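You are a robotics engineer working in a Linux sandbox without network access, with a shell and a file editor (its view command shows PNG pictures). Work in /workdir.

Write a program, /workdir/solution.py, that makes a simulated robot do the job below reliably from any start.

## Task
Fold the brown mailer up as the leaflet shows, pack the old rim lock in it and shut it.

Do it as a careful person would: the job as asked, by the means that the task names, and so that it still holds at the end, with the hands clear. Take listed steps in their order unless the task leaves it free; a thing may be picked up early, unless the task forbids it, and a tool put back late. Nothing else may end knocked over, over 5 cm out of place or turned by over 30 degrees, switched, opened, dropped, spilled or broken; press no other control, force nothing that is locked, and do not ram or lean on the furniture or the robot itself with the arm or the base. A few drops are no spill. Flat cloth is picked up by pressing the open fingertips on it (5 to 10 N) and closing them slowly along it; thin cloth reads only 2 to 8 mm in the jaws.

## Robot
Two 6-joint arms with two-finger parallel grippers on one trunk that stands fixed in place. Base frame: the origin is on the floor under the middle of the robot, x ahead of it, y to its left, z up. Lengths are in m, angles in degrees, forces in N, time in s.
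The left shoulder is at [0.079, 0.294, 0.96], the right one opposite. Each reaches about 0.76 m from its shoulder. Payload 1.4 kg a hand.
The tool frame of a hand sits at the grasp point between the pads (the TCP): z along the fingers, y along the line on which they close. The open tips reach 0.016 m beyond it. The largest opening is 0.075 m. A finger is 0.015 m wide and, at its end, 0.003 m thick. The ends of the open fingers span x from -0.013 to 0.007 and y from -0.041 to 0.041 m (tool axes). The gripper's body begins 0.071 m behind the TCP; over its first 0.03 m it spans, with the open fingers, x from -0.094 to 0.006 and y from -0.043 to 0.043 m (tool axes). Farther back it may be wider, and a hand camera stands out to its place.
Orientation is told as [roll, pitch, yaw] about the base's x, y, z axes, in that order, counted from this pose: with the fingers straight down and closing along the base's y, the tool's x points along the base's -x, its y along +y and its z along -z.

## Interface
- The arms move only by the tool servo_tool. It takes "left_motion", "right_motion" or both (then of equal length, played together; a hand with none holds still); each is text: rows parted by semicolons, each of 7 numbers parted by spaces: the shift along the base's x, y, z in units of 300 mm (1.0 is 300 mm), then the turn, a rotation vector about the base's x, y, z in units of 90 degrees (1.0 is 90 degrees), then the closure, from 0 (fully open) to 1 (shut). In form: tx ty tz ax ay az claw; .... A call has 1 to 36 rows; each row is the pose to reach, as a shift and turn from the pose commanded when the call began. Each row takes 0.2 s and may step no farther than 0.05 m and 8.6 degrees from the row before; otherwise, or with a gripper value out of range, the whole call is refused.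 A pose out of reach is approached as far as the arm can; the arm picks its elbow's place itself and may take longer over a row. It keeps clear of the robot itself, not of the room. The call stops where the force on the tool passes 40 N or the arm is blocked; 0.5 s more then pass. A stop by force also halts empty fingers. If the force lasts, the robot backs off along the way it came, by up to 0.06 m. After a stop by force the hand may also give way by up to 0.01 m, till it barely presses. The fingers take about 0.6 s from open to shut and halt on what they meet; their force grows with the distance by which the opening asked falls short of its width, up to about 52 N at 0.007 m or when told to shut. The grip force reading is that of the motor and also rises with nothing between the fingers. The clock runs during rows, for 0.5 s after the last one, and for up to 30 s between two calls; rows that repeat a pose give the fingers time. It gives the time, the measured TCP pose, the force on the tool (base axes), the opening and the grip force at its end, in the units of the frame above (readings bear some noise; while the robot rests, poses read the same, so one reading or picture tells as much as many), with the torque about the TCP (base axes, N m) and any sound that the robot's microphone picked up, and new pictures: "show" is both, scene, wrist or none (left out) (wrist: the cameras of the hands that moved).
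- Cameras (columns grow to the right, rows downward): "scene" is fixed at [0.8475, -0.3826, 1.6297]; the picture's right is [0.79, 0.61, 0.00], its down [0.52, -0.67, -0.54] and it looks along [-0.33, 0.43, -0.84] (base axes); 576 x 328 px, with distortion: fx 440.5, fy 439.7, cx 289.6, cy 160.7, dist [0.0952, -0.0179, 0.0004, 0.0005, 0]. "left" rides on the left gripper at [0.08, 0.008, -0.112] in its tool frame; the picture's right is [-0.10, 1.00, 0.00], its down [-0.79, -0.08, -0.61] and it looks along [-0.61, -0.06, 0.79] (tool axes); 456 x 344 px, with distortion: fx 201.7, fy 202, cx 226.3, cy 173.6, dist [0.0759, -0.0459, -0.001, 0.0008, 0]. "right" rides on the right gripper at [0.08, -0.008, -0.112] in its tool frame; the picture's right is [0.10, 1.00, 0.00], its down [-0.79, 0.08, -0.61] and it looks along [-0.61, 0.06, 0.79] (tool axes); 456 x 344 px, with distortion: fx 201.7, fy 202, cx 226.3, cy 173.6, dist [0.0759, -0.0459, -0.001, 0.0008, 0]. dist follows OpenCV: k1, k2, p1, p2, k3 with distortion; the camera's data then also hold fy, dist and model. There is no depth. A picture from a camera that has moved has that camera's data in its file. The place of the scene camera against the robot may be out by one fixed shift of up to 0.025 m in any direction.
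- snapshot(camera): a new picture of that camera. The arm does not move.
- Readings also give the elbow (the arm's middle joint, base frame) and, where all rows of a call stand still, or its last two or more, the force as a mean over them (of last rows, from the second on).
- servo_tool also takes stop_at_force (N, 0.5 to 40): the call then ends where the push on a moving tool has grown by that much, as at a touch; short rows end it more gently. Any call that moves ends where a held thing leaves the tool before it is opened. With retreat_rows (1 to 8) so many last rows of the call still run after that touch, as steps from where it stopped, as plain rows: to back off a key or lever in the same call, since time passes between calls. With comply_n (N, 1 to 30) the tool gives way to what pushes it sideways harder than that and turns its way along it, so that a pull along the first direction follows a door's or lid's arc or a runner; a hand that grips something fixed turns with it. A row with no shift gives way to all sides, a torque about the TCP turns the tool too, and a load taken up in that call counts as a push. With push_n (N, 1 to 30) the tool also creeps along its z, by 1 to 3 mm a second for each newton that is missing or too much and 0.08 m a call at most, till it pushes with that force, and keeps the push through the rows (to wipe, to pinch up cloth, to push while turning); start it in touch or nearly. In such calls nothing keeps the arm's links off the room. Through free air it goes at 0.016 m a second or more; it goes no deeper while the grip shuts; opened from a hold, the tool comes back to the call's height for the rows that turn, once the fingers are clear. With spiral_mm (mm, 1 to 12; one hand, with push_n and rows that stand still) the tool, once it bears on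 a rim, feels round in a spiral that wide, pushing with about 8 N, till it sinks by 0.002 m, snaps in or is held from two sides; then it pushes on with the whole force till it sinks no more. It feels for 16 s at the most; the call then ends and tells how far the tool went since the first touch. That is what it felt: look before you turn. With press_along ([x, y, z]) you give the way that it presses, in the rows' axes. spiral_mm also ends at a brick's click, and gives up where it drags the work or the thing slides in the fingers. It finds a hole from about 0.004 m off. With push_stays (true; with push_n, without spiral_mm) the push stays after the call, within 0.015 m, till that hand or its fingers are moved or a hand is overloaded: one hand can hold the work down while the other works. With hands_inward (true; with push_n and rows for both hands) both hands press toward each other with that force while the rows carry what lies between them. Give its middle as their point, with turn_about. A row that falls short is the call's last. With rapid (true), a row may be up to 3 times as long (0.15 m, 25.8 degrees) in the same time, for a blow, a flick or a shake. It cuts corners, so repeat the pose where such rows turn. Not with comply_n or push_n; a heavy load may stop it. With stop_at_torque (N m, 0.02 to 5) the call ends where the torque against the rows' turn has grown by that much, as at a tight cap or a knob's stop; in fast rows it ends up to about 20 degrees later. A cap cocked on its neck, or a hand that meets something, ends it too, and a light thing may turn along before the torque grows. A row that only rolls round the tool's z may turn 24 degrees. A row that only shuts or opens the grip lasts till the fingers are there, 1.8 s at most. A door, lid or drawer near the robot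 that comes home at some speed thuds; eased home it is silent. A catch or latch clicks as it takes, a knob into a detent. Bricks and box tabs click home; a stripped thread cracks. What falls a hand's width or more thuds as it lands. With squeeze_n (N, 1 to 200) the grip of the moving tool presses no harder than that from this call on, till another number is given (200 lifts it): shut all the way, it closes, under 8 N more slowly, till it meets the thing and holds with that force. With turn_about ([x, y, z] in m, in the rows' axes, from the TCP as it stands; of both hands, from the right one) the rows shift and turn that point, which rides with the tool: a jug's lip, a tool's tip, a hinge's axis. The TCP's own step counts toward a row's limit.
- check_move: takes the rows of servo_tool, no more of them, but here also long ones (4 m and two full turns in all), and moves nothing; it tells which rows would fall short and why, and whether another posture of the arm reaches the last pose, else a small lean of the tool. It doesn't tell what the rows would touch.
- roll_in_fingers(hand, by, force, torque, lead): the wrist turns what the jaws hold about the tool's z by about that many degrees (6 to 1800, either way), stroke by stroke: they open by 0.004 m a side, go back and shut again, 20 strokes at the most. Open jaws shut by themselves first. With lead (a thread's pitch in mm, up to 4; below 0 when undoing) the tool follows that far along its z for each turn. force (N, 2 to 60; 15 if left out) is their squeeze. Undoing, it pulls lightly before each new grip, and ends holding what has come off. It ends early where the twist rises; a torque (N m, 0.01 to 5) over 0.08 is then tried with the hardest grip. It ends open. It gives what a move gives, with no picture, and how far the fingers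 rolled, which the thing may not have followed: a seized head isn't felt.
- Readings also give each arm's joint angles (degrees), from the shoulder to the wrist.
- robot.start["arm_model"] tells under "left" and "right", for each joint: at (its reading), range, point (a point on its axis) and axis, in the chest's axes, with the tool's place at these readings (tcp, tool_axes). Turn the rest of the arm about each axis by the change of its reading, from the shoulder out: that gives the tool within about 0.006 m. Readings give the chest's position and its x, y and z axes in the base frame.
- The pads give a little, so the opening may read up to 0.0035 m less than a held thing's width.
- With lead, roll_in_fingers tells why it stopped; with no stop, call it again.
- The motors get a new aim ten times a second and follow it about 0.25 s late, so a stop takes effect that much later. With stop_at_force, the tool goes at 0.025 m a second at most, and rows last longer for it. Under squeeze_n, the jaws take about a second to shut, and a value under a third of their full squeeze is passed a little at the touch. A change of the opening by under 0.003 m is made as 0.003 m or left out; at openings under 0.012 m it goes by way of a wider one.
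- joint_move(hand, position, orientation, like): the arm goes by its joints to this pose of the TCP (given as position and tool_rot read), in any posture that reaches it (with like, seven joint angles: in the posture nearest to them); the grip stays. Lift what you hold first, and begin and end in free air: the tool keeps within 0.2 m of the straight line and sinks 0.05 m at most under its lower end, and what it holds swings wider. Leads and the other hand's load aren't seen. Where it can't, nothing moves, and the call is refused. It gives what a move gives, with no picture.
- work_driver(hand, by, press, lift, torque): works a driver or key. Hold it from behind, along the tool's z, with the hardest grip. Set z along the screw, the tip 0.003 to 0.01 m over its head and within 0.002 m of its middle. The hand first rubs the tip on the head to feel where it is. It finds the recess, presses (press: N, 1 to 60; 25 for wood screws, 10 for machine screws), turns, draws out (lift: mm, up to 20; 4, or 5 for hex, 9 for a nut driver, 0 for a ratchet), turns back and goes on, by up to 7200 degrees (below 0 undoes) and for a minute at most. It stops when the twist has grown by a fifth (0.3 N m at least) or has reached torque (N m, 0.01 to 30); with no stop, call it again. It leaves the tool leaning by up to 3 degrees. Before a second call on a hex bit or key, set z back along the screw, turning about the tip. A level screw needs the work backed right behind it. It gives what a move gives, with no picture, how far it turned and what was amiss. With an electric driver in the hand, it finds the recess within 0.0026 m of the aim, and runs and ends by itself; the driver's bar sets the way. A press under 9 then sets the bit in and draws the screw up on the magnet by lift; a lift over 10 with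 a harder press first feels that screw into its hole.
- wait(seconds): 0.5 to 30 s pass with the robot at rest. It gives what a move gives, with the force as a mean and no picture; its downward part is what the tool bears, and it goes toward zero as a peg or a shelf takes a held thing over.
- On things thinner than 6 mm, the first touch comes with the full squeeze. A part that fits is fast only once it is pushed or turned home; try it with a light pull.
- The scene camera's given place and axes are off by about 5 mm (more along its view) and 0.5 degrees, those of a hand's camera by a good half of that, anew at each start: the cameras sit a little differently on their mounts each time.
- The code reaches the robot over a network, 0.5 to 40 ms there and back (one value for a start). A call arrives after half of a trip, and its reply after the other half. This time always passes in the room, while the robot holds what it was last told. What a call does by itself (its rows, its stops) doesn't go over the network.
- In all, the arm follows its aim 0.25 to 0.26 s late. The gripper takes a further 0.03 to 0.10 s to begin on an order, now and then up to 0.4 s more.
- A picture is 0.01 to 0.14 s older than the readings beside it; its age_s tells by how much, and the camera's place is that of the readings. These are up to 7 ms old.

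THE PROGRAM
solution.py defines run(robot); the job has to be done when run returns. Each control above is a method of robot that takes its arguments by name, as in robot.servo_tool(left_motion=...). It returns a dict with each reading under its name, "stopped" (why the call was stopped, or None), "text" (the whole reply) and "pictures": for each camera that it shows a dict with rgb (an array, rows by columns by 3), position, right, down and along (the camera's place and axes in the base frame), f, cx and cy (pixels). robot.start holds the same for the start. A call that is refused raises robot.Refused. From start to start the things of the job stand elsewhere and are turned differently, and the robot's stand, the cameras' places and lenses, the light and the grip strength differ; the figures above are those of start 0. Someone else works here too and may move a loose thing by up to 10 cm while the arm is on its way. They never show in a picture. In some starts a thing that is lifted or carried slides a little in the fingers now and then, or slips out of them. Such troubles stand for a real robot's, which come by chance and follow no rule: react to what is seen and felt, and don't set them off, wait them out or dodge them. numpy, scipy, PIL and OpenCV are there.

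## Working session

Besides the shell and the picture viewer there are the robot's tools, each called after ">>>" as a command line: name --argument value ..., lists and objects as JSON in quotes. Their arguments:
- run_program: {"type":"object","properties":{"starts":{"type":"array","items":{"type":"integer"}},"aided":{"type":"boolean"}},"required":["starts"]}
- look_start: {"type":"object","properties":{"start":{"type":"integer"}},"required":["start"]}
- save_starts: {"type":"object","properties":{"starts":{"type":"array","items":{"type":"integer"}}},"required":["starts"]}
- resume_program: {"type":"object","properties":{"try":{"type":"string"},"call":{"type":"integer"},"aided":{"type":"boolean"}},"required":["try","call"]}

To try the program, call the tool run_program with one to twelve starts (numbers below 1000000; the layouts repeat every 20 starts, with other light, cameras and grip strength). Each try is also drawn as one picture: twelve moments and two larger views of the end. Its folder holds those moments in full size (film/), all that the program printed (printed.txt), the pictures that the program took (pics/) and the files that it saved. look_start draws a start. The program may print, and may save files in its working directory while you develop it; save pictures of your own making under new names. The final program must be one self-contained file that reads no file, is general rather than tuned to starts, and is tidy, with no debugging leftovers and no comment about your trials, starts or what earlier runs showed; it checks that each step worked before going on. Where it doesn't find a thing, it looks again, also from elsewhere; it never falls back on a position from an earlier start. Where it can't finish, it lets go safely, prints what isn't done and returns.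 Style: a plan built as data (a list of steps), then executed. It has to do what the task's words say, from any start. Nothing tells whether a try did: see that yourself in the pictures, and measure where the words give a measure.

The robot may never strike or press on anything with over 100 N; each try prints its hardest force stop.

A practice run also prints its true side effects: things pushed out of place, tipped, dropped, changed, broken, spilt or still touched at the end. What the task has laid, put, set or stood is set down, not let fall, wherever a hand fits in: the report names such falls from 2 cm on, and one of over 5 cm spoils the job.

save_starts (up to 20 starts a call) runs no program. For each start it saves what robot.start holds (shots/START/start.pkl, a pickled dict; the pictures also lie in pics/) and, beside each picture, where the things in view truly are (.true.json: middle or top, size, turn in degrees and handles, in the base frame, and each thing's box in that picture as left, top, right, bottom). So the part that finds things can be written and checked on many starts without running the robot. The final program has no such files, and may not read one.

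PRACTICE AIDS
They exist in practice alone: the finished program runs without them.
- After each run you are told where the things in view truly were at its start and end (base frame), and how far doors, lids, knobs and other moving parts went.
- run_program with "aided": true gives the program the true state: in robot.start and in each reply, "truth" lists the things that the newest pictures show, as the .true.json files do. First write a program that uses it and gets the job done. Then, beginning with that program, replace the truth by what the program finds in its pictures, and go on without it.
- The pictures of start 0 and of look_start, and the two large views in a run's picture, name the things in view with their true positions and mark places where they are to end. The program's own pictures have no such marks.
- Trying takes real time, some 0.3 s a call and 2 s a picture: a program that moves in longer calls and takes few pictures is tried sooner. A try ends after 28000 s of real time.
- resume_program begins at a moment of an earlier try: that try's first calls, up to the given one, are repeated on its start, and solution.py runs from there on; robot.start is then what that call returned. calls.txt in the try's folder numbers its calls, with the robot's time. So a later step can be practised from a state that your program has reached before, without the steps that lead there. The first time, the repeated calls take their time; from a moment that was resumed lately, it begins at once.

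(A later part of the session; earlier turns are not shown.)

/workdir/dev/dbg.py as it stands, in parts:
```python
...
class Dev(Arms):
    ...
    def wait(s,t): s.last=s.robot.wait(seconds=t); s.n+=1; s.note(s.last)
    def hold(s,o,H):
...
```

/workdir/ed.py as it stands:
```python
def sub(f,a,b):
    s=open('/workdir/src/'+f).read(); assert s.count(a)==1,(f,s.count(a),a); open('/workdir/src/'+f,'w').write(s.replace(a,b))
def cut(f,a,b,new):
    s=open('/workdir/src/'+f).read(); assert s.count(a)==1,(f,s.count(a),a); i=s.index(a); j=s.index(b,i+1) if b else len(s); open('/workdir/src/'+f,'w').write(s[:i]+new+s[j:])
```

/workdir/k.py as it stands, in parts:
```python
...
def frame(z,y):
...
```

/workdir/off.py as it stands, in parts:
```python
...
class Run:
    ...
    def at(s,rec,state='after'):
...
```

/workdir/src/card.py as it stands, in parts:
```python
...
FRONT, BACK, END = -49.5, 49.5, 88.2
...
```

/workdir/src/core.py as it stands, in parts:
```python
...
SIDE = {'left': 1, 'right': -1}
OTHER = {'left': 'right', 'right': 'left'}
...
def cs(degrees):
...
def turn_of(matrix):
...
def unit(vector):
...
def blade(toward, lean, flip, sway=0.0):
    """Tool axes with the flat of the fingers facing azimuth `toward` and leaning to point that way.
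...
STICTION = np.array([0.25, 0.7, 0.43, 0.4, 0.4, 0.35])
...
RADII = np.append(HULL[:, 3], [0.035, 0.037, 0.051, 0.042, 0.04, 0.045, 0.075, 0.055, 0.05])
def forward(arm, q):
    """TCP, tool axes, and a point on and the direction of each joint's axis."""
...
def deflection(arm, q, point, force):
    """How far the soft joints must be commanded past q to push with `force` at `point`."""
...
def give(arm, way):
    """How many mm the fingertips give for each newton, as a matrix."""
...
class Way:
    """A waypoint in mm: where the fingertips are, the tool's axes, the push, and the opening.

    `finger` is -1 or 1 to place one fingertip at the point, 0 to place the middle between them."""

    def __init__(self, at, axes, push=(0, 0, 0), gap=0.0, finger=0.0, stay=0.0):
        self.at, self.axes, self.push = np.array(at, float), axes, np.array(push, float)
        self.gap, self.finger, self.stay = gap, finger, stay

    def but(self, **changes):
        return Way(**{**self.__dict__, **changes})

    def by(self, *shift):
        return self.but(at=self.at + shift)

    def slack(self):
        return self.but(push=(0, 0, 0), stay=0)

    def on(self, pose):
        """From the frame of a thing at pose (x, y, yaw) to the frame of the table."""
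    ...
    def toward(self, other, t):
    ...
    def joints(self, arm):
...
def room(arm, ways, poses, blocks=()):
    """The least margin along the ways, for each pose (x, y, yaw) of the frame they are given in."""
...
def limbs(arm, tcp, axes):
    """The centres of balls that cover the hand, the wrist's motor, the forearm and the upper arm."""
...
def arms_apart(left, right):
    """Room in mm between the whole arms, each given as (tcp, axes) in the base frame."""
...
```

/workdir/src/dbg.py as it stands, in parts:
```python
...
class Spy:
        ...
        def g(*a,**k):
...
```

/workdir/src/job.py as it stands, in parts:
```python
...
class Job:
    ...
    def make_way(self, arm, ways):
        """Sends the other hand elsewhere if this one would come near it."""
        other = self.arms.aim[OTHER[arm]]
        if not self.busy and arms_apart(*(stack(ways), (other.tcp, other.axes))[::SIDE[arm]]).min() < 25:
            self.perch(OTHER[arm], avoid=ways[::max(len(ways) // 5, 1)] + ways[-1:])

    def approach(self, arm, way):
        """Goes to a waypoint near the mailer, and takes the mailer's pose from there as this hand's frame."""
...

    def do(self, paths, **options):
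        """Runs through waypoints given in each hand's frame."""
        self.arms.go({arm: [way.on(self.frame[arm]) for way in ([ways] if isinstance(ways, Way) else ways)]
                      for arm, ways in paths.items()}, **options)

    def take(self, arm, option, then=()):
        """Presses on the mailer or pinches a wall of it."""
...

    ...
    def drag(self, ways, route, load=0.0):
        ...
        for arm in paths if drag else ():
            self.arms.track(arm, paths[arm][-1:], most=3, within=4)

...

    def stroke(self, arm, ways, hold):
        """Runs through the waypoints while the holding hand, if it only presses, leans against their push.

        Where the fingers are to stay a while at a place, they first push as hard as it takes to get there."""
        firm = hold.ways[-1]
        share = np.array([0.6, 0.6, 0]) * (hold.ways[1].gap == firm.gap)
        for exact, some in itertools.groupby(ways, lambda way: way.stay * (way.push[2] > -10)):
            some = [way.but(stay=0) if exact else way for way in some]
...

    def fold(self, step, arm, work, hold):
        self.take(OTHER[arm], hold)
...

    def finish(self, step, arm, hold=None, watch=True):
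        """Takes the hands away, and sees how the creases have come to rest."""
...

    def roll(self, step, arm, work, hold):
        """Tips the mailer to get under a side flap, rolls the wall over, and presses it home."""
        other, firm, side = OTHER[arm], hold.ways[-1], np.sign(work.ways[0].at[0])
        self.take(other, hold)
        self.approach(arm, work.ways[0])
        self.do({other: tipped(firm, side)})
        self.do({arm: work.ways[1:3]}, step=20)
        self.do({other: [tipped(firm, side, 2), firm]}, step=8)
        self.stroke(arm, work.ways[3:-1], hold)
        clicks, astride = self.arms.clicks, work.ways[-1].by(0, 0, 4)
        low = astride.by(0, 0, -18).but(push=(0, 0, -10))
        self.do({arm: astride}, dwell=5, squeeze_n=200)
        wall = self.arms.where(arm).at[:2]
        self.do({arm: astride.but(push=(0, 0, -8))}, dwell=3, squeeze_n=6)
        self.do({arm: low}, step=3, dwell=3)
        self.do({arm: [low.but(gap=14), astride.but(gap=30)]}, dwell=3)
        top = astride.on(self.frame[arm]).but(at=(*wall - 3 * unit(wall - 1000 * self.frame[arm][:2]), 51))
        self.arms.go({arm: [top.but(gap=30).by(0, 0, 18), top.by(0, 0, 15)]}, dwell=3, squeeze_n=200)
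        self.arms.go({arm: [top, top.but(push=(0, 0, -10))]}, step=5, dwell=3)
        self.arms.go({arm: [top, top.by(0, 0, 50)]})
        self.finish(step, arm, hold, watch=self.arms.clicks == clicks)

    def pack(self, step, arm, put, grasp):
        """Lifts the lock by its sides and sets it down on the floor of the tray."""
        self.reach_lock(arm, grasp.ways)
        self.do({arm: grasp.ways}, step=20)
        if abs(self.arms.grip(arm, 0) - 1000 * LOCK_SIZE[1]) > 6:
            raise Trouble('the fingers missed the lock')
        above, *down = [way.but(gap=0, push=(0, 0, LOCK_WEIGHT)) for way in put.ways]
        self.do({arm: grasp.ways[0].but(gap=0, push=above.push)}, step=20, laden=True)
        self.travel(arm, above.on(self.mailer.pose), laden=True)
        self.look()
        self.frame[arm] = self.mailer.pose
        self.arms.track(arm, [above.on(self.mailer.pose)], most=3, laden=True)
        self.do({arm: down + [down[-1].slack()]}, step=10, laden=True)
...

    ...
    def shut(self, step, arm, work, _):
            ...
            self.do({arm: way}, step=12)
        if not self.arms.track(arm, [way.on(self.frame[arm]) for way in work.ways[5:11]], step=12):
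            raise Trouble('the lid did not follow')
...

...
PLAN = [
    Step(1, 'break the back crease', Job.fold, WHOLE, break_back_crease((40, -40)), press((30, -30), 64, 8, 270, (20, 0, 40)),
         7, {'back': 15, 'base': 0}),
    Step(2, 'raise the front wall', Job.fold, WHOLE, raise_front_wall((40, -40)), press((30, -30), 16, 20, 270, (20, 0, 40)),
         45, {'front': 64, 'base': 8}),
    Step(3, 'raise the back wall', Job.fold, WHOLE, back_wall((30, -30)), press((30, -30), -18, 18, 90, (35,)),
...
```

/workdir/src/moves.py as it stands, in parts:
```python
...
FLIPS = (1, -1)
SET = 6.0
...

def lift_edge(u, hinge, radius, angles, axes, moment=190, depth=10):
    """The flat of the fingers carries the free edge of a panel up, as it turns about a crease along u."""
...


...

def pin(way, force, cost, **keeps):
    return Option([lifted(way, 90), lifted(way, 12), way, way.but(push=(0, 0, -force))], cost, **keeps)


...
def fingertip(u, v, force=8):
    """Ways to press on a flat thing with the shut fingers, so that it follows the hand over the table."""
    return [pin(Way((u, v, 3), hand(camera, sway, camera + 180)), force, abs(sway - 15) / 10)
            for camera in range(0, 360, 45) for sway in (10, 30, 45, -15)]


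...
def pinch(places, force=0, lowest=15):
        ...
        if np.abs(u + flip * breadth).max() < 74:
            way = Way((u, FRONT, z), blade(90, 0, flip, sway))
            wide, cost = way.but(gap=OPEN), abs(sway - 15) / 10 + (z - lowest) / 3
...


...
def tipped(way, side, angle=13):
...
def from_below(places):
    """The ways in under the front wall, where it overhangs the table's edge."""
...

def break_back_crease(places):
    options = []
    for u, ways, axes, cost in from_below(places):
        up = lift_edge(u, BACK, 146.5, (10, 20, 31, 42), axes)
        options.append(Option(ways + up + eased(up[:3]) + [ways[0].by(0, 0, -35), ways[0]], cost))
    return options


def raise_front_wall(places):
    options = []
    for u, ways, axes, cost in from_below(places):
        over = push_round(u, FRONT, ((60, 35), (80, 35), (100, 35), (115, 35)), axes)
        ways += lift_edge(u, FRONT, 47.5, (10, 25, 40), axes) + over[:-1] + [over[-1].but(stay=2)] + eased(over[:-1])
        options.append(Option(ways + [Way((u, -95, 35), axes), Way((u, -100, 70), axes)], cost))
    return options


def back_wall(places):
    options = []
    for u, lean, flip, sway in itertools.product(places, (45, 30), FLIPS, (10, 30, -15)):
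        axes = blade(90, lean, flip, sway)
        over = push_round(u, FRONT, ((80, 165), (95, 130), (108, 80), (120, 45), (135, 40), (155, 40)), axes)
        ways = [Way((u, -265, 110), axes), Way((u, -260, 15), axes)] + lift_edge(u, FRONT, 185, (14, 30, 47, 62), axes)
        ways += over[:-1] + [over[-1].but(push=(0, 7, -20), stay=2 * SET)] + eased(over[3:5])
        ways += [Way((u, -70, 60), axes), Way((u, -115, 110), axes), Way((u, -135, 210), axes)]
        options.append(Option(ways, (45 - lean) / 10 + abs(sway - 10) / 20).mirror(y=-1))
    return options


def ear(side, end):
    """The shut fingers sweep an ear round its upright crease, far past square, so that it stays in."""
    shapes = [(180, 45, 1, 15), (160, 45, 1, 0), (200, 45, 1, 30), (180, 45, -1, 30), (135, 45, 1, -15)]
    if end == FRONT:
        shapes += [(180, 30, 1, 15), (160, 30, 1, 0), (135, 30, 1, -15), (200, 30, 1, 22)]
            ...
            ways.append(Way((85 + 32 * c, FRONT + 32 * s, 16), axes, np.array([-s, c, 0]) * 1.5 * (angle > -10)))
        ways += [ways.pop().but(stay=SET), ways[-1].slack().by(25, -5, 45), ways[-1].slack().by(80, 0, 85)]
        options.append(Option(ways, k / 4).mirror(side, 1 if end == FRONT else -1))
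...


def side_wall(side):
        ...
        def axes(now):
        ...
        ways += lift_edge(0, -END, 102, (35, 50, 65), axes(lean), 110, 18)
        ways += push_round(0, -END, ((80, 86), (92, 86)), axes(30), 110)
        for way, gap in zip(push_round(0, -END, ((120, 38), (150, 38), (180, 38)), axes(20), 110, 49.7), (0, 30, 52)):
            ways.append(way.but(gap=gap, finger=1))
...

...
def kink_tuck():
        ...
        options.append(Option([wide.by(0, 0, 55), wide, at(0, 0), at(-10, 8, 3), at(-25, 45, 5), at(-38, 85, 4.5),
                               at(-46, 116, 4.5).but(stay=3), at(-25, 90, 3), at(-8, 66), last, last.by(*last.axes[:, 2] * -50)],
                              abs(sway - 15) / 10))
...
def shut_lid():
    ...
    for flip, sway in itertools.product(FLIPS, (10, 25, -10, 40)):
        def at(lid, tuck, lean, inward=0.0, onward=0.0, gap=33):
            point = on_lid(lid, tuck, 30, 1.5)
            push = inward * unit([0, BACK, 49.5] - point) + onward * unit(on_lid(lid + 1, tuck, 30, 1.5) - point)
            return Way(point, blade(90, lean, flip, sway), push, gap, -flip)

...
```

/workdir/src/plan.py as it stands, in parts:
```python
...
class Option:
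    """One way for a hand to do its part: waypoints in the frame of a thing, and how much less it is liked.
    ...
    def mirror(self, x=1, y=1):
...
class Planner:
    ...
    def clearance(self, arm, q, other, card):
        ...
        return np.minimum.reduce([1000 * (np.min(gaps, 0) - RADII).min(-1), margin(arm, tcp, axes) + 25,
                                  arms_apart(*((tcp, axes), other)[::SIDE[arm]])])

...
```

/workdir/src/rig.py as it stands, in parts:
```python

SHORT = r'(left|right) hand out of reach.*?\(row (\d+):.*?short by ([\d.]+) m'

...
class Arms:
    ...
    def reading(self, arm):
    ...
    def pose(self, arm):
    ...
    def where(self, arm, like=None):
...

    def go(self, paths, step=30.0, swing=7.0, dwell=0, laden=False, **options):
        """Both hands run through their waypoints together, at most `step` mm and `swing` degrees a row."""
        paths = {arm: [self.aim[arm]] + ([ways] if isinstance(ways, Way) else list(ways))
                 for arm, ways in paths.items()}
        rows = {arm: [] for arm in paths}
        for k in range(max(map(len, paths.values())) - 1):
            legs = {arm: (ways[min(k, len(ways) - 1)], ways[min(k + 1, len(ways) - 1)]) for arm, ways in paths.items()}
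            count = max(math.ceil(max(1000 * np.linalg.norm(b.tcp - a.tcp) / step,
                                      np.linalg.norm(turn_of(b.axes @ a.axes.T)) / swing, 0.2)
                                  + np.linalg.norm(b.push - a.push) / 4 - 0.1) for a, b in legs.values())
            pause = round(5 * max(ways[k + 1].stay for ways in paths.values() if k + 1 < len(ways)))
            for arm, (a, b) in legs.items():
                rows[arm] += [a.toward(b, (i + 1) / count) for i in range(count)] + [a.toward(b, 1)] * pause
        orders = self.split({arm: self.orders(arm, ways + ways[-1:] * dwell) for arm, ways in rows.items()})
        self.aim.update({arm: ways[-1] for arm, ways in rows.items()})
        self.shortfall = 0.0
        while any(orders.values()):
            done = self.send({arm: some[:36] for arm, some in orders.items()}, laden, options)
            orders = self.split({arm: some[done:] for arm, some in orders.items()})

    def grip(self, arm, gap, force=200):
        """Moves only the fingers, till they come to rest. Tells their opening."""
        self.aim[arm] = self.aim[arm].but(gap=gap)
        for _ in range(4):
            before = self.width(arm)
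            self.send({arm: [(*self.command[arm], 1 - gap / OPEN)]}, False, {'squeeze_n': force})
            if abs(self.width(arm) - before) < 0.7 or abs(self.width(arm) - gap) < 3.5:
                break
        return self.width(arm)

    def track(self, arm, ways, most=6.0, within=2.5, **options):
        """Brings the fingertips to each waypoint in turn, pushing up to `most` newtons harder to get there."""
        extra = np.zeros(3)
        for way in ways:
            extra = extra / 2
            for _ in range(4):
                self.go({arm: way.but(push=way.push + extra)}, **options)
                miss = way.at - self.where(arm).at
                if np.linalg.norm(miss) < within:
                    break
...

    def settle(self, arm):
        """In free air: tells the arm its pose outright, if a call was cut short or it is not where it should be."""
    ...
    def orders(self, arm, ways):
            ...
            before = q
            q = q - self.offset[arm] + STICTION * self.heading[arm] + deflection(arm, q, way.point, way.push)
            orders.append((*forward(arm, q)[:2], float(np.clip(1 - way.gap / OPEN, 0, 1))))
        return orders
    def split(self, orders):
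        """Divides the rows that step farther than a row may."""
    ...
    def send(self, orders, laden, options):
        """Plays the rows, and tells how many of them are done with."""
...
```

View /workdir/runs/065_start2/looks/0117.jpg

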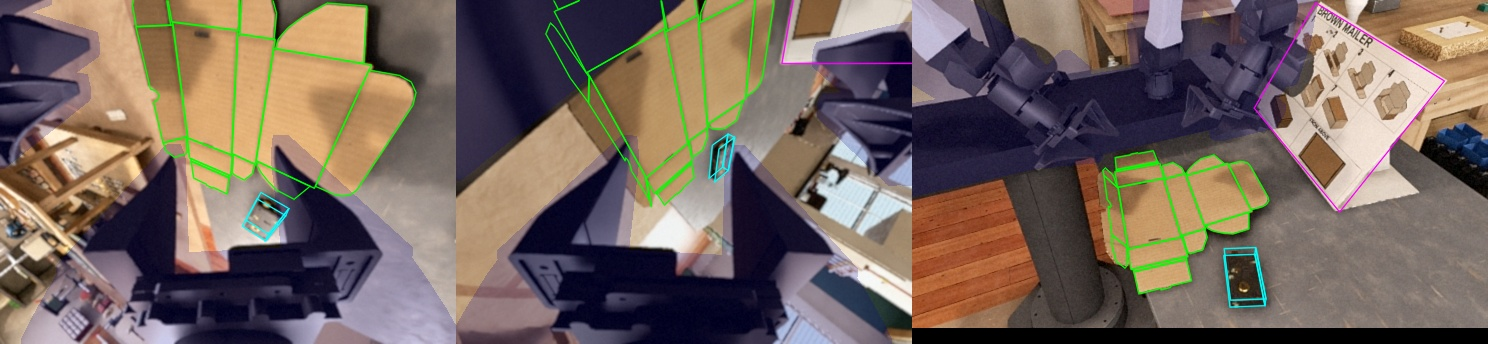

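```bash
cd /workdir && sed -n '/^MARK 323/,/^Trace/p' runs/065_start3/trace.txt | cut -c1-200 | head -48
```

```text
MARK 323 t557 stage 5
 > roll the right side wall over: right m25 opt 0/10
  324 t564 box(458 12 -82) |l(-46 -51 88) e(-1 -1 -2) w75 
   look 327 err(-1 -1 0) cov1.00 
  328 t567 box(458 12 -82) |l(-46 -52 13) e(-2 -2 -2) w75 
  329 t570 box(464 12 -82) |l(-44 -54 13) e(1 3 -2) w2 fr=88
  330 t571 box(464 12 -82) |l(-46 -55 11) e(-1 2 -4) w2 
  331 t574 box(464 12 -82) |r(236 -24 78) e(2 -2 -2) w0 
   look 334 err(-1 -2 0) cov1.00 
  335 t577 box(462 15 -83) |l(-46 -52 25) e(-1 4 0) w2 lo=11 tilt=12
  336 t579 box(462 15 -83) |r(164 -15 5) e(-1 -2 -2) w0 
  337 t581 box(463 17 -82) |l(-45 -55 11) e(-5 1 -4) w2 lo=1 ro=15 rt=8 ri=7 tilt=0
  338 t586 box(463 17 -82) |r(73 -6 15) e(9 -4 -5) w52 |l(-45 -55 11) e(-5 1 -4) w2 rfe=90 rbe=89 ro=90 rt=66 ri=104
  339 t588 box(461 15 -83) |r(85 -4 18) e(-2 -6 -10) w8 ri=115
  340 t589 box(461 14 -83) |r(84 -6 17) e(-2 -8 -11) w9 
  341 t592 box(461 14 -83) |r(85 -7 3) e(-2 -9 -7) w9 
  342 t594 box(461 14 -83) |r(82 0 26) e(-4 -2 -2) w30 rt=53 ri=102
  343 t596 box(461 14 -83) |r(82 -2 63) e(1 2 -3) w0 rfe=86 rbe=82 ro=56 rt=36 ri=69
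  344 t598 box(461 14 -83) |r(81 -4 52) e(0 0 1) w0 ro=53 rt=40 ri=79
  345 t600 box(461 14 -83) |r(81 -4 101) e(0 0 0) w0 rt=35 ri=67
  346 t603 box(461 14 -83) |r(54 -123 215) e(0 -1 0) w75 
  347 t604 box(461 14 -83) |l(-44 -54 12) e(1 1 2) w2 
  348 t605 box(464 15 -83) |l(-44 -57 11) e(0 1 0) w74 fr=61
  349 t606 box(464 15 -83) |l(-41 -59 90) e(0 -2 0) w74 
  350 t610 box(464 15 -83) |l(-104 -23 172) e(-1 0 1) w74 
   look 353 err(-1 -1 0) cov0.99 
MARK 353 t610 stage 5
   look 356 err(-1 -1 0) cov0.99 
 > roll the right side wall over: right m25 opt 0/10
  357 t620 box(464 15 -83) |l(-45 -52 89) e(0 -1 -1) w74 
   look 360 err(0 -2 0) cov0.99 
  361 t622 box(464 15 -83) |l(-44 -52 14) e(0 -1 -1) w74 
  362 t625 box(468 13 -84) |l(-44 -54 13) e(1 2 -2) w2 fr=89 ro=51
  363 t627 box(468 13 -84) |l(-45 -55 11) e(1 1 -4) w2 
  364 t630 box(468 13 -84) |r(235 -16 80) e(2 0 0) w0 
   look 367 err(-1 -2 1) cov1.00 
  368 t633 box(467 16 -84) |l(-47 -52 26) e(0 3 2) w2 lo=10 tilt=12
  369 t635 box(467 16 -84) |r(165 -14 8) e(0 1 1) w0 
  370 t636 box(466 19 -83) |l(-46 -55 11) e(-5 -2 -4) w2 lo=1 tilt=0
  371 t641 box(466 19 -83) |r(88 -13 7) e(23 -12 -13) w52 |l(-46 -55 11) e(-5 -2 -4) w2 ba=85 rfe=77 rbe=70 ro=16
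  372 t643 box(466 18 -82) |r(112 -13 14) e(23 -10 -14) w38 rfe=66 rbe=78 rt=88 ri=39
  373 t645 box(467 18 -83) |r(112 -14 11) e(23 -11 -17) w39 rt=81 ri=49
  374 t647 box(467 18 -83) |r(112 -14 5) e(23 -12 -5) w40 rfe=63 ro=10
  375 t650 box(467 18 -83) |r(112 -13 10) e(23 -10 -18) w40 
  376 t651 box(467 -1 -85) |r(113 -7 42) e(22 -2 -24) w28 fr=76 lo=4 rfe=60 ro=29 rt=79 ri=15 tilt=9
  377 t654 box(466 -1 -85) |r(113 -10 35) e(23 -5 -16) w26 rt=81 ri=10
  378 t656 box(467 4 -86) |r(109 1 98) e(13 5 -3) w0 fr=87 ba=83 lo=1 rfe=82 rbe=82 rt=43 ri=22 tilt=1
    378 stopped in row 5 (right hand): the held thing left the tool; the commanded pose is now the measured one
```

```bash
cd /workdir && sed -n '/^MARK 307/,/^MARK 367/p' runs/065_start0/trace.txt | cut -c1-200 | grep -E 'o=|t=|i=|click|>' ; echo;  sed -n '/stage 5/,/stage 6/p' runs/063_start3/trace.txt | cut -c1-200 | grep -E 'o=|t=|i=|click|>'; grep -n -B2 -A28 'def roll' dev/moves.py dev/e2[0-6].py | grep -v '^--' | head -70 | cut -c1-220
```

```text
 > roll the left side wall over: left m25 opt 0/13
  319 t558 box(548 2 -80) |r(50 -48 35) e(0 16 10) w3 ro=11 tilt=11
  321 t561 box(547 3 -81) |r(45 -49 24) e(-3 13 9) w3 lo=17 lt=8 li=7 ro=1 tilt=0
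  322 t566 box(547 3 -81) |l(-67 5 16) e(-9 -1 -4) w52 |r(45 -50 24) e(-3 13 9) w3 lbe=90 lo=89 lt=93 li=67
  323 t568 box(546 5 -81) |l(-83 5 20) e(-2 -2 -8) w8 lt=68 li=112
  325 t572 box(545 6 -81) |l(-82 1 4) e(-3 -7 -6) w10 ba=88 lt=80 li=100
    325 heard: click
  328 t579 box(545 6 -81) |l(-77 5 50) e(2 0 -1) w0 lt=94 li=85
 > roll the right side wall over: right m25 opt 0/10
  349 t609 box(541 8 -81) |l(-42 -43 23) e(0 0 -1) w2 tilt=13
  351 t612 box(543 11 -80) |l(-40 -47 11) e(-4 -1 -4) w2 ro=15 rt=8 ri=7 tilt=0
  352 t617 box(543 11 -80) |r(74 -1 19) e(6 -2 -1) w52 |l(-40 -47 11) e(-4 -1 -4) w2 rfe=89 rbe=89 ro=89 rt=99 ri=59
  353 t619 box(544 7 -81) |r(89 0 22) e(0 -2 -6) w8 rt=69 ri=111
  355 t623 box(543 6 -81) |r(89 -5 3) e(1 -8 -7) w10 rt=82 ri=98
    355 heard: click
  358 t630 box(543 6 -81) |r(84 -1 51) e(0 -2 0) w0 rt=90 ri=89

 > roll the left side wall over: left m25 opt 0/13
  315 t565 box(480 -151 -95) |r(46 -50 26) e(1 3 1) w2 ro=11 tilt=13
  317 t569 box(480 -154 -96) |r(42 -51 13) e(4 1 -2) w2 lo=15 lt=8 li=7 ro=1 tilt=0
  318 t574 box(480 -154 -96) |l(-73 -2 17) e(-8 -1 -3) w52 |r(42 -51 13) e(4 1 -2) w2 lfe=89 lo=89 lt=86 li=77
  319 t575 box(480 -150 -96) |l(-86 -4 22) e(0 -3 -6) w8 lt=68 li=112
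  321 t580 box(479 -150 -96) |l(-87 -6 3) e(-1 -6 -7) w9 lbe=90 lt=79 li=102
  324 t586 box(479 -150 -96) |l(-82 -2 51) e(0 0 0) w0 ba=89 lt=86 li=93
    324 heard: click
 > roll the right side wall over: right m25 opt 0/10
  345 t615 box(483 -148 -95) |l(-48 -52 25) e(-2 2 0) w2 tilt=13
  347 t618 box(485 -150 -95) |l(-44 -56 12) e(-1 1 -3) w2 ro=19 rt=8 ri=7 tilt=0
  348 t623 box(485 -150 -95) |r(67 -9 15) e(6 -2 -5) w52 |l(-45 -56 12) e(-1 1 -3) w2 rbe=89 ro=89 rt=96 ri=60
  349 t625 box(484 -153 -96) |r(85 -8 19) e(2 -3 -9) w8 rt=68 ri=112
  351 t630 box(483 -154 -97) |r(84 -11 2) e(2 -9 -8) w9 rt=81 ri=99
    351 heard: click
  354 t636 box(483 -154 -97) |r(81 -8 48) e(-1 -3 -3) w0 rt=90 ri=90
```

```bash
cd /workdir && cat > t11.py <<'E'
from lib import *
def rep(tag,arm,way,pose):
    w=way.on(np.array(pose)/[1000,1000,1]); q=w.joints(arm); d=deflection(arm,q,w.point,w.push); p,a=forward(arm,q+d)[:2]
    print(tag,'dq',d.round(1),'mm %.0f deg %.1f'%(1000*np.linalg.norm(p-w.tcp),np.linalg.norm(turn_of(a@w.axes.T))))
st=PLAN[2]
def big(o): return max(o.ways,key=lambda w:-w.push[2])
rep('3 blocked','left',big(st.work[1]),(355,-104,-37)); rep('0 ok','left',big(st.work[19]),(425,-11,-37)); rep('2 ok','left',big(st.work[6]),(308,182,-9))
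rep('3 hold','right',big(st.hold[2]),(355,-104,-37)); rep('0 hold','right',big(st.hold[0]),(425,-11,-37)); rep('2 hold','right',big(st.hold[2]),(308,182,-9))
for k,o in enumerate(fingertip(0,0,12)):
    if room('right',o.ways,np.array([.343,.27,43]))[0]>0: rep('9 opt %d'%k,'right',big(o),(343,270,43))
E
python t11.py; grep -rh "blocked" runs/0[3-6]*/printed.txt runs/0[3-6]*/out.txt 2>/dev/null | cut -c1-150 | sort | uniq -c | sort -rn | head; sed -n '/^MARK 307/,/^  322/p' runs/065_start0/trace.txt | cut -c1-200
```

```text
3 blocked dq [ 2.6  7.   4.  11.4  5.9 -2.4] mm 132 deg 22.0
0 ok dq [ 2.2  6.2  3.9  9.7  3.5 -1. ] mm 110 deg 19.7
2 ok dq [ 1.5  3.9  2.3 -0.3  4.1 -1. ] mm 42 deg 7.1
3 hold dq [ 0.   3.9  1.8  1.6 13.1 -2.6] mm 66 deg 14.6
0 hold dq [ 0.   5.6  3.5 13.8  4.9 -2.6] mm 128 deg 23.4
2 hold dq [ 0.   6.4  3.4  5.1 12.4 -2.6] mm 115 deg 18.7
9 opt 18 dq [ 0.   5.3  3.2  9.5 -2.  -0. ] mm 117 deg 18.1
9 opt 22 dq [ 0.   5.3  3.2  9.2  2.4 -0. ] mm 115 deg 17.8
      2 <run_path>.Trouble: stopped in row 6 (right hand): the arm was blocked (hand on something outside); the commanded pose is now the measured one
      1 stopped in row 5 (left hand): the arm was blocked; the commanded pose is now the measured one time: 371.5
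      1 raise the back wall: stopped in row 36 (left hand): the arm was blocked (hand on something outside); the commanded pose is now the measured one
      1 fold the left back ear in: stopped in row 6 (right hand): the arm was blocked (hand on something outside); the commanded pose is now the measured one
      1 break the back crease: stopped in row 6 (right hand): the arm was blocked (hand on something outside); the commanded pose is now the measured one
      1 TROUBLE 56 stopped in row 6 (right hand): the arm was blocked (hand on something outside); the commanded pose is now the measured one
      1 TROUBLE 300 stopped in row 6 (right hand): the arm was blocked (hand on something outside); the commanded pose is now the measured one
      1 TROUBLE 164 stopped in row 36 (left hand): the arm was blocked (hand on something outside); the commanded pose is now the measured one
      1     56 stopped in row 6 (right hand): the arm was blocked (hand on something outside); the commanded pose is now the measured one
      1     300 stopped in row 6 (right hand): the arm was blocked (hand on something outside); the commanded pose is now the measured one
MARK 307 t537 stage 5
 > roll the left side wall over: left m25 opt 0/13
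  308 t542 box(531 0 -82) |r(48 -45 90) e(1 0 0) w75 
   look 311 err(3 4 1) cov1.00 
  312 t545 box(531 0 -82) |r(49 -45 15) e(1 0 0) w75 
  313 t548 box(550 4 -81) |r(45 -48 26) e(-3 17 11) w3 fr=86
  314 t549 box(550 4 -81) |r(46 -50 24) e(-2 15 9) w3 
  315 t555 box(550 4 -81) |l(-231 -30 78) e(0 -1 -2) w0 
   look 318 err(3 3 0) cov1.00 
  319 t558 box(548 2 -80) |r(50 -48 35) e(0 16 10) w3 ro=11 tilt=11
  320 t560 box(548 2 -80) |l(-163 -5 4) e(-1 2 -3) w0 
  321 t561 box(547 3 -81) |r(45 -49 24) e(-3 13 9) w3 lo=17 lt=8 li=7 ro=1 tilt=0
  322 t566 box(547 3 -81) |l(-67 5 16) e(-9 -1 -4) w52 |r(45 -50 24) e(-3 13 9) w3 lbe=90 lo=89 lt=93 li=67
```

```bash
cd /workdir && sed -n '/^  322/,/^MARK 337/p' runs/065_start0/trace.txt | cut -c1-160; sed -n '/^MARK 367/,/^Trace/p' runs/065_start0/trace.txt | cut -c1-160;  grep -h -B1 -E 'w[23] ' runs/065_start[03]/trace.txt | grep -A1 -E 'w7[45] ' | grep -v '^--' | cut -c1-100 | head -50
```

```text
  322 t566 box(547 3 -81) |l(-67 5 16) e(-9 -1 -4) w52 |r(45 -50 24) e(-3 13 9) w3 lbe=90 lo=89 lt=93 li=67
  323 t568 box(546 5 -81) |l(-83 5 20) e(-2 -2 -8) w8 lt=68 li=112
  324 t570 box(545 6 -81) |l(-82 3 19) e(-3 -5 -9) w9 
  325 t572 box(545 6 -81) |l(-82 1 4) e(-3 -7 -6) w10 ba=88 lt=80 li=100
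    325 heard: click
  326 t575 box(545 6 -81) |l(-82 8 25) e(-3 0 -3) w30 
  327 t576 box(545 6 -81) |l(-79 7 65) e(-1 1 -1) w0 
  328 t579 box(545 6 -81) |l(-77 5 50) e(2 0 -1) w0 lt=94 li=85
  329 t580 box(545 6 -81) |l(-79 5 100) e(0 -1 -1) w0 
  330 t583 box(545 6 -81) |l(-118 -48 219) e(0 1 0) w75 
  331 t585 box(545 6 -81) |r(43 -47 27) e(-2 2 3) w3 
  332 t587 box(544 7 -81) |r(45 -46 27) e(-2 2 3) w75 
  333 t588 box(544 7 -81) |r(52 -60 89) e(0 0 -1) w75 
  334 t591 box(544 7 -81) |r(198 -72 264) e(1 -1 -2) w75 
   look 337 err(3 3 1) cov1.00 
MARK 337 t591 stage 5
MARK 367 t641 stage 6
   lock 370 True cov0.72 (3 5 -1)
  371 t648 box(539 6 -82) |l(0 165 155) e(-6 -12 15) w0 li=-23
Traceback (most recent call last):
```

```bash
cd /workdir && sed -n '/^MARK 119/,/^MARK 156/p' runs/065_start0/trace.txt | cut -c1-220 | tail -n 24; cat > t12.py <<'E'
from off import *
r=Run('065_start0')
for rec in r.L:
    if rec['calls'][-1][1]==148:
        r.at(rec); A=r.J.arms; l,rr=A.pose('left'),A.pose('right'); print(l[0],rr[0],arms_apart(l,rr), arms_apart(A.reading('left'),A.reading('right')))
        for dz in (0,.02,.04,.06,.075):
            l2=(l[0]-[0,0,dz],l[1]); g=np.linalg.norm(limbs('left',*l2)[:,None]-limbs('right',*rr)[None],axis=-1)-RADII[:,None]-RADII; print(dz,arms_apart(l2,rr).round(1),np.unravel_index(g.argmin(),g.shape))
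        print(A.last['left_joint angles'],A.last['right_joint angles'])
E
python t12.py
```

```text
  131 t238 box(425 -11 -37) |l(-29 12 31) e(-1 -122 -179) w0 |r(30 -22 -2) e(-5 -5 -5) w0 ba=142 li=-17 lbe=-15 lo=0 rbe=-15
  132 t246 box(425 -11 -37) |l(-32 5 17) e(-5 -129 -193) w0 |r(30 -21 -2) e(-5 -5 -5) w0 ba=160 li=-41 lbe=-75 rbe=-75
  133 t254 box(425 -11 -36) |l(-27 60 54) e(-2 -75 -156) w0 |r(30 -24 -4) e(-5 -6 -7) w0 ba=100 li=-21 lbe=-43 rbe=-43
  134 t257 box(425 -11 -36) |l(-26 137 210) e(0 2 0) w0 |r(30 -24 -4) e(-5 -7 -7) w0 ba=94
  135 t260 box(425 -11 -36) |l(-112 102 222) e(-1 0 -1) w75 
  136 t262 box(425 -11 -36) |r(32 -19 2) e(3 5 6) w0 
  137 t263 box(425 -11 -36) |r(36 -17 92) e(2 1 -1) w0 
  138 t266 box(425 -11 -36) |r(-23 -124 223) e(0 1 2) w75 
   look 141 err(5 0 0) cov1.00 
MARK 141 t266 stage 4
   lock 144 True cov0.80 (5 3 -1)
  145 t282 box(425 -11 -36) |l(-19 -51 88) e(1 -2 -2) w75 
   look 148 err(5 -1 0) cov1.00 
  149 t284 box(425 -11 -36) |l(-20 -51 42) e(0 -1 27) w75 
    149 left hand out of reach, approached as far as the arm can: row 3 (row 3: the arm would meet the other arm; short by 0.01 m and 0.0 
  150 t285 box(425 -11 -36) |l(-20 -51 42) e(0 -1 27) w75 
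    150 left hand out of reach, approached as far as the arm can: row 1 (row 1: the arm would meet the other arm; short by 0.029 m and 0.0
TROUBLE 150 a pose was out of reach
  151 t286 box(425 -11 -36) |l(-22 -51 40) e(-2 0 -2) w75 
  152 t286 box(425 -11 -36) |l(-23 -51 39) e(-2 0 -3) w75 
  153 t288 box(425 -11 -36) |l(-29 -49 130) e(-3 2 -2) w75 
  154 t292 box(425 -11 -36) |l(-90 1 253) e(-3 2 -1) w75 
  156 t295 box(425 -11 -36) |r(-46 -201 247) e(0 0 1) w75 
MARK 156 t295 stage 4
[ 0.37803448 -0.03955018  0.84328382] [ 0.32776502 -0.10801613  0.97366904] 33.452073909563495 26.80030010874613
0 33.5 (np.int64(10), np.int64(0))
0.02 28.3 (np.int64(6), np.int64(0))
0.04 26.2 (np.int64(6), np.int64(0))
0.06 29.0 (np.int64(6), np.int64(0))
0.075 24.0 (np.int64(13), np.int64(0))
[47.8, 48.8, 0.0, 65.4, 56.5, 94.3, 8.0] [14.5, -13.5, 0.0, 135.8, 23.1, 60.2, 85.8]
```

View /workdir/runs/065_start0/looks/0148.jpg

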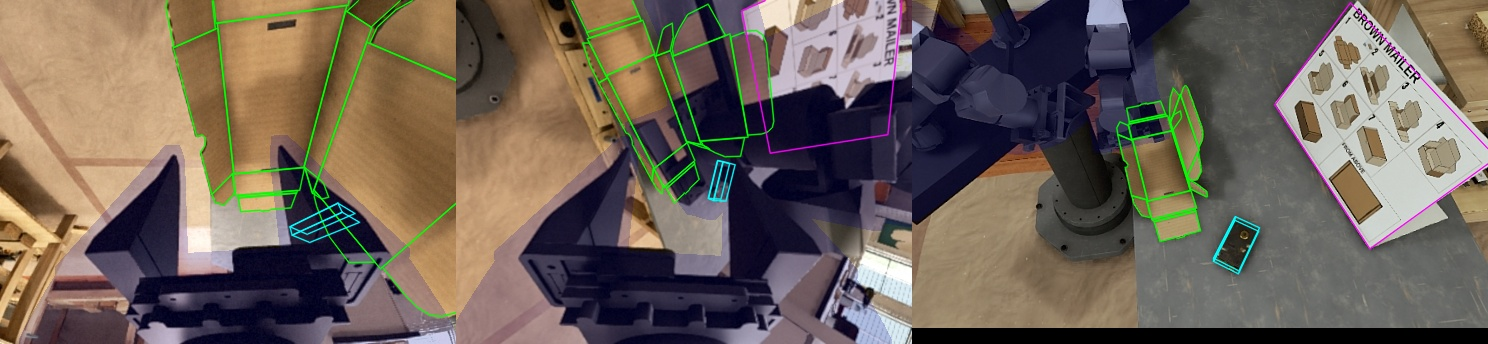

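```bash
cd /workdir && cat > e1.py <<'E'
from ed import *
# ways that insist
sub('core.py','''    `finger` is -1 or 1 to place one fingertip at the point, 0 to place the middle between them."""

    def __init__(self, at, axes, push=(0, 0, 0), gap=0.0, finger=0.0, stay=0.0):
        self.at, self.axes, self.push = np.array(at, float), axes, np.array(push, float)
        self.gap, self.finger, self.stay = gap, finger, stay
''','''    `finger` is -1 or 1 to place one fingertip at the point, 0 to place the middle between them.
    The hand may push up to `insist` newtons harder to get there, and then `stay` so many seconds."""

    def __init__(self, at, axes, push=(0, 0, 0), gap=0.0, finger=0.0, insist=0.0, stay=0.0):
        self.at, self.axes, self.push = np.array(at, float), axes, np.array(push, float)
        self.gap, self.finger, self.insist, self.stay = gap, finger, insist, stay
''')
sub('core.py','return self.but(push=(0, 0, 0), stay=0)','return self.but(push=(0, 0, 0), insist=0, stay=0)')
cut('rig.py','''    def go(self''','''    def grip(self''','''    def go(self, paths, step=30.0, swing=7.0, dwell=0, laden=False, **options):
        """Both hands run through their waypoints together, at most `step` mm and `swing` degrees a row."""
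        paths = {arm: [self.aim[arm]] + ([ways] if isinstance(ways, Way) else list(ways))
                 for arm, ways in paths.items()}
        rows = {arm: [] for arm in paths}
        for legs in zip(*map(itertools.pairwise, paths.values())):
            count = max(math.ceil(max(1000 * np.linalg.norm(b.tcp - a.tcp) / step,
                                      np.linalg.norm(turn_of(b.axes @ a.axes.T)) / swing, 0.2)
                                  + np.linalg.norm(b.push - a.push) / 4 - 0.1) for a, b in legs)
            for arm, (a, b) in zip(paths, legs):
                rows[arm] += [a.toward(b, (i + 1) / count) for i in range(count)]
        orders = self.split({arm: self.orders(arm, ways + ways[-1:] * dwell) for arm, ways in rows.items()})
        self.aim.update({arm: ways[-1] for arm, ways in rows.items()})
        self.shortfall = 0.0
        while any(orders.values()):
            done = self.send({arm: some[:36] for arm, some in orders.items()}, laden, options)
            orders = self.split({arm: some[done:] for arm, some in orders.items()})

    def track(self, paths, within=3.0, **options):
        """Like `go`, but the first hand insists and stays where its waypoints say. Tells its worst miss in mm."""
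        arm, first, extra, worst = next(iter(paths)), 0, np.zeros(3), 0.0
        for k, way in enumerate(paths[arm]):
            if way.insist or k + 1 == len(paths[arm]):
                some = {each: ways[first:k + 1] for each, ways in paths.items()}
                extra, first = extra * 0.6 * (first == k and way.insist > 0), k + 1
                some[arm][-1] = way.but(push=way.push + extra)
                self.go(some, **options)
                for _ in range(4 if way.insist else 0):
                    miss = way.at - self.where(arm).at
                    if np.linalg.norm(miss) > within and np.linalg.norm(extra) < 0.99 * way.insist + 2:
                        extra = extra + 0.7 * np.linalg.solve(give(arm, way) + np.eye(3), miss)
                        extra *= min(1, way.insist / np.linalg.norm(extra))
                        self.go({arm: way.but(push=way.push + extra)}, **options)
                worst = max(worst, math.dist(way.at, self.where(arm).at) * (way.insist > 0))
                if way.stay:
                    self.last = self.robot.wait(seconds=way.stay)
        return worst

''')
cut('rig.py','''    def track(self, arm, ways''','''    def settle(self''','')
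sub('rig.py',' and np.linalg.norm(extra) < 0.99 * way.insist + 2:',':')
sub('rig.py','''            q = q - self.offset[arm] + STICTION * self.heading[arm] + deflection(arm, q, way.point, way.push)
''','''            bent = deflection(arm, q, way.point, way.push)
            bent *= LEAD / max(LEAD, math.dist(forward(arm, q + bent)[0], way.tcp))
            q = q - self.offset[arm] + STICTION * self.heading[arm] + bent
''')
sub('rig.py','''SHORT = r''','''LEAD = 0.1
SHORT = r''')
cut('moves.py','def lift_edge','def pin(','''def lift_edge(u, hinge, radius, angles, axes, moment=190, depth=10, insist=0):
    """The flat of the fingers carries the free edge of a panel up, as it turns about a crease along u."""
    return [Way((u, hinge - radius * c + depth, radius * s - 5 - 1.3 * depth), axes, np.array([0, s, c]) * moment / radius,
                insist=insist) for c, s in zip(*cs(angles))]


def push_round(u, hinge, radius, angles, axes, moment=190, height=1.5, insist=0):
    """The fingertips push a panel round a crease along u."""
    return [Way((u, hinge - radius * c - 4 * s, height + radius * s - 4 * c), axes, np.array([0, s, c]) * moment / radius,
                insist=insist) for c, s in zip(*cs(angles))]


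def eased(ways):
    """Back along these waypoints, just clear of the card as it springs after the fingers."""
    return [way.slack().by(*unit(way.push) * -8) for way in ways[::-1]]


''')
sub('moves.py','for sway in (10, 30, 45, -15)]','for sway in (10, 25, 38, -15)]')
sub('moves.py','way = Way((u, FRONT, z), blade(90, 0, flip, sway))','way = Way((u, FRONT - 5, z), blade(90, 0, flip, sway))')
cut('moves.py','def break_back_crease','def ear(','''def break_back_crease(places):
    options = []
    for u, ways, axes, cost in from_below(places):
        up = lift_edge(u, BACK, 146.5, (10, 20, 31), axes) + lift_edge(u, BACK, 146.5, [44], axes, insist=3)
        options.append(Option(ways + up + eased(up[:3]) + [ways[0].by(0, 0, -35), ways[0]], cost))
    return options


def raise_front_wall(places):
    options = []
    for u, ways, axes, cost in from_below(places):
        over = push_round(u, FRONT, 37, (55, 75, 95, 115), axes, insist=7)
        ways += lift_edge(u, FRONT, 47.5, (10, 25), axes) + lift_edge(u, FRONT, 47.5, [42], axes, insist=5)
        ways += over[:-1] + [over[-1].but(stay=3)] + eased(over[:-1])
        options.append(Option(ways + [Way((u, -95, 35), axes), Way((u, -100, 70), axes)], cost))
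    return options


def back_wall(places):
    """The fingers lift the lid by its edge, go down behind it, and push the wall itself far past square."""
    options = []
    for u, lean, flip, sway in itertools.product(places, (45, 30), FLIPS, (10, 30, -15)):
        axes = blade(90, lean, flip, sway)
        over = push_round(u, FRONT, 38, (35, 60, 85, 110, 130, 150), axes, insist=9)
        ways = [Way((u, -265, 110), axes), Way((u, -260, 13), axes)] + lift_edge(u, FRONT, 185, (14, 30, 47, 62), axes)
        ways += push_round(u, FRONT, 170, [76], axes) + [Way((u, -122, 125), axes), Way((u, -118, 14), axes, insist=3)]
        ways += [Way((u, -93, 11), axes, (0, 2, 2))] + over[:-1] + [over[-1].but(stay=2 * SET)] + eased(over[3:5])
        ways += [Way((u, -70, 60), axes), Way((u, -115, 110), axes), Way((u, -135, 210), axes)]
        options.append(Option(ways, (45 - lean) / 10 + abs(sway - 10) / 20).mirror(y=-1))
    return options


''')
sub('moves.py','ways.pop().but(stay=SET)','ways.pop().but(insist=4, stay=SET)')
sub('moves.py','push_round(0, -END, ((80, 86), (92, 86)), axes(30), 110)','push_round(0, -END, 86, (80, 92), axes(30), 110)')
sub('moves.py','push_round(0, -END, ((120, 38), (150, 38), (180, 38)), axes(20), 110, 49.7)','push_round(0, -END, 38, (120, 150, 180), axes(20), 110, 49.7)')
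sub('moves.py','at(-46, 116, 4.5).but(stay=3)','at(-46, 116, 4.5).but(insist=1, stay=3)')
sub('moves.py','''        def at(lid, tuck, lean, inward=0.0, onward=0.0, gap=33):''','''        def at(lid, tuck, lean, inward=0.0, onward=0.0, gap=33):''')
sub('moves.py','return Way(point, blade(90, lean, flip, sway), push, gap, -flip)','return Way(point, blade(90, lean, flip, sway), push, gap, -flip, 6 * (tuck > 110))')
sub('plan.py','''arms_apart(*((tcp, axes), other)[::SIDE[arm]])])''','''arms_apart(*((tcp, axes), other)[::SIDE[arm]]) - 25])''')
sub('job.py','.min() < 25:','.min() < 55:')
cut('job.py','''    def do(self''','''    def take(self''','''    def do(self, paths, **options):
        """Runs through waypoints given in each hand's frame. Tells the worst miss at those that insist."""
        return self.arms.track({arm: [way.on(self.frame[arm]) for way in ([ways] if isinstance(ways, Way) else ways)]
                                for arm, ways in paths.items()}, **options)

''')
sub('job.py','''            self.arms.track(arm, paths[arm][-1:], most=3, within=4)''','''            self.arms.track({arm: [paths[arm][-1].but(insist=3)]}, within=4)''')
cut('job.py','''    def stroke(self''','''    def fold(self''','''    def stroke(self, arm, ways, hold):
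        """Runs through the waypoints while the holding hand, if it only presses, leans against their push."""
        firm = hold.ways[-1]
        share = np.array([0.6, 0.6, 0]) * (hold.ways[1].gap == firm.gap)
        return self.do({arm: ways, OTHER[arm]: [firm.but(push=firm.push - share * way.push) for way in ways]}, step=15)

''')
cut('job.py','''    def roll(self''','''    def pack(self''','''    def roll(self, step, arm, work, hold):
        """Tips the mailer to get under a side flap, rolls the wall over, and presses it home."""
        other, firm, side = OTHER[arm], hold.ways[-1], np.sign(work.ways[0].at[0])
        self.take(other, hold)
        self.approach(arm, work.ways[0])
        if self.mailer[next(iter(step.leaves))] < 30:
            self.do({other: tipped(firm, side)})
            self.do({arm: work.ways[1:3]}, step=20)
            self.do({other: [tipped(firm, side, 2), firm]}, step=8)
            self.stroke(arm, work.ways[3:-1], hold)
        else:
            wide = work.ways[2].by(0, 0, 25).but(gap=62, finger=-work.ways[-2].finger)
            self.stroke(arm, [wide.by(30 * side, 0, 0), wide.by(-70 * side, 0, 0).but(push=(-3 * side, 0, 0), insist=4),
                              *work.ways[-4:-1]], hold)
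        clicks, astride = self.arms.clicks, work.ways[-1].by(0, 0, 6)
        for squeeze in (6, 11, 17):
            self.do({arm: astride.but(gap=self.arms.aim[arm].gap, insist=2)})
            self.arms.grip(arm, 0)
            wall = self.arms.where(arm).at[:2]
            self.arms.grip(arm, 0, squeeze)
            self.do({arm: astride.by(0, 0, -20).but(push=(0, 0, -3 - 1.2 * squeeze))}, step=3, dwell=3)
            self.arms.go({arm: self.arms.where(arm)})
            self.arms.grip(arm, 16)
            if self.arms.clicks > clicks:
                break
        top = astride.on(self.frame[arm]).but(at=(*wall - 3 * unit(wall - 1000 * self.frame[arm][:2]), 51))
        self.arms.go({arm: [top.but(gap=30).by(0, 0, -20), top.but(gap=30).by(0, 0, 18), top.by(0, 0, 15)]}, dwell=3)
        self.arms.go({arm: [top, top.but(push=(0, 0, -10))]}, step=5, dwell=3)
        self.arms.go({arm: [top, top.by(0, 0, 50)]})
        self.finish(step, arm, hold, watch=self.arms.clicks == clicks)

''')
sub('job.py','''        self.arms.track(arm, [above.on(self.mailer.pose)], most=3, laden=True)''','''        self.do({arm: above.but(insist=3)}, laden=True)''')
sub('job.py','''        if not self.arms.track(arm, [way.on(self.frame[arm]) for way in work.ways[5:11]], step=12):''','''        if self.do({arm: work.ways[5:11]}, step=12) > 10:''')
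E
python e1.py; grep -n "stay\|track(" src/*.py | cut -c1-150
```

```text
src/core.py:164:    The hand may push up to `insist` newtons harder to get there, and then `stay` so many seconds."""
src/core.py:166:    def __init__(self, at, axes, push=(0, 0, 0), gap=0.0, finger=0.0, insist=0.0, stay=0.0):
src/core.py:168:        self.gap, self.finger, self.insist, self.stay = gap, finger, insist, stay
src/core.py:177:        return self.but(push=(0, 0, 0), insist=0, stay=0)
src/job.py:154:        return self.arms.track({arm: [way.on(self.frame[arm]) for way in ([ways] if isinstance(ways, Way) else ways)]
src/job.py:192:            self.arms.track({arm: [paths[arm][-1].but(insist=3)]}, within=4)
src/moves.py:108:        ways += over[:-1] + [over[-1].but(stay=3)] + eased(over[:-1])
src/moves.py:121:        ways += [Way((u, -93, 11), axes, (0, 2, 2))] + over[:-1] + [over[-1].but(stay=2 * SET)] + eased(over[3:5])
src/moves.py:128:    """The shut fingers sweep an ear round its upright crease, far past square, so that it stays in."""
src/moves.py:143:        ways += [ways.pop().but(insist=4, stay=SET), ways[-1].slack().by(25, -5, 45), ways[-1].slack().by(80, 0, 85)]
src/moves.py:202:                               at(-46, 116, 4.5).but(insist=1, stay=3), at(-25, 90, 3), at(-8, 66), last, last.by(*last.axes[:, 2] * 
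src/rig.py:53:    def track(self, paths, within=3.0, **options):
src/rig.py:54:        """Like `go`, but the first hand insists and stays where its waypoints say. Tells its worst miss in mm."""
src/rig.py:69:                if way.stay:
src/rig.py:70:                    self.last = self.robot.wait(seconds=way.stay)
```

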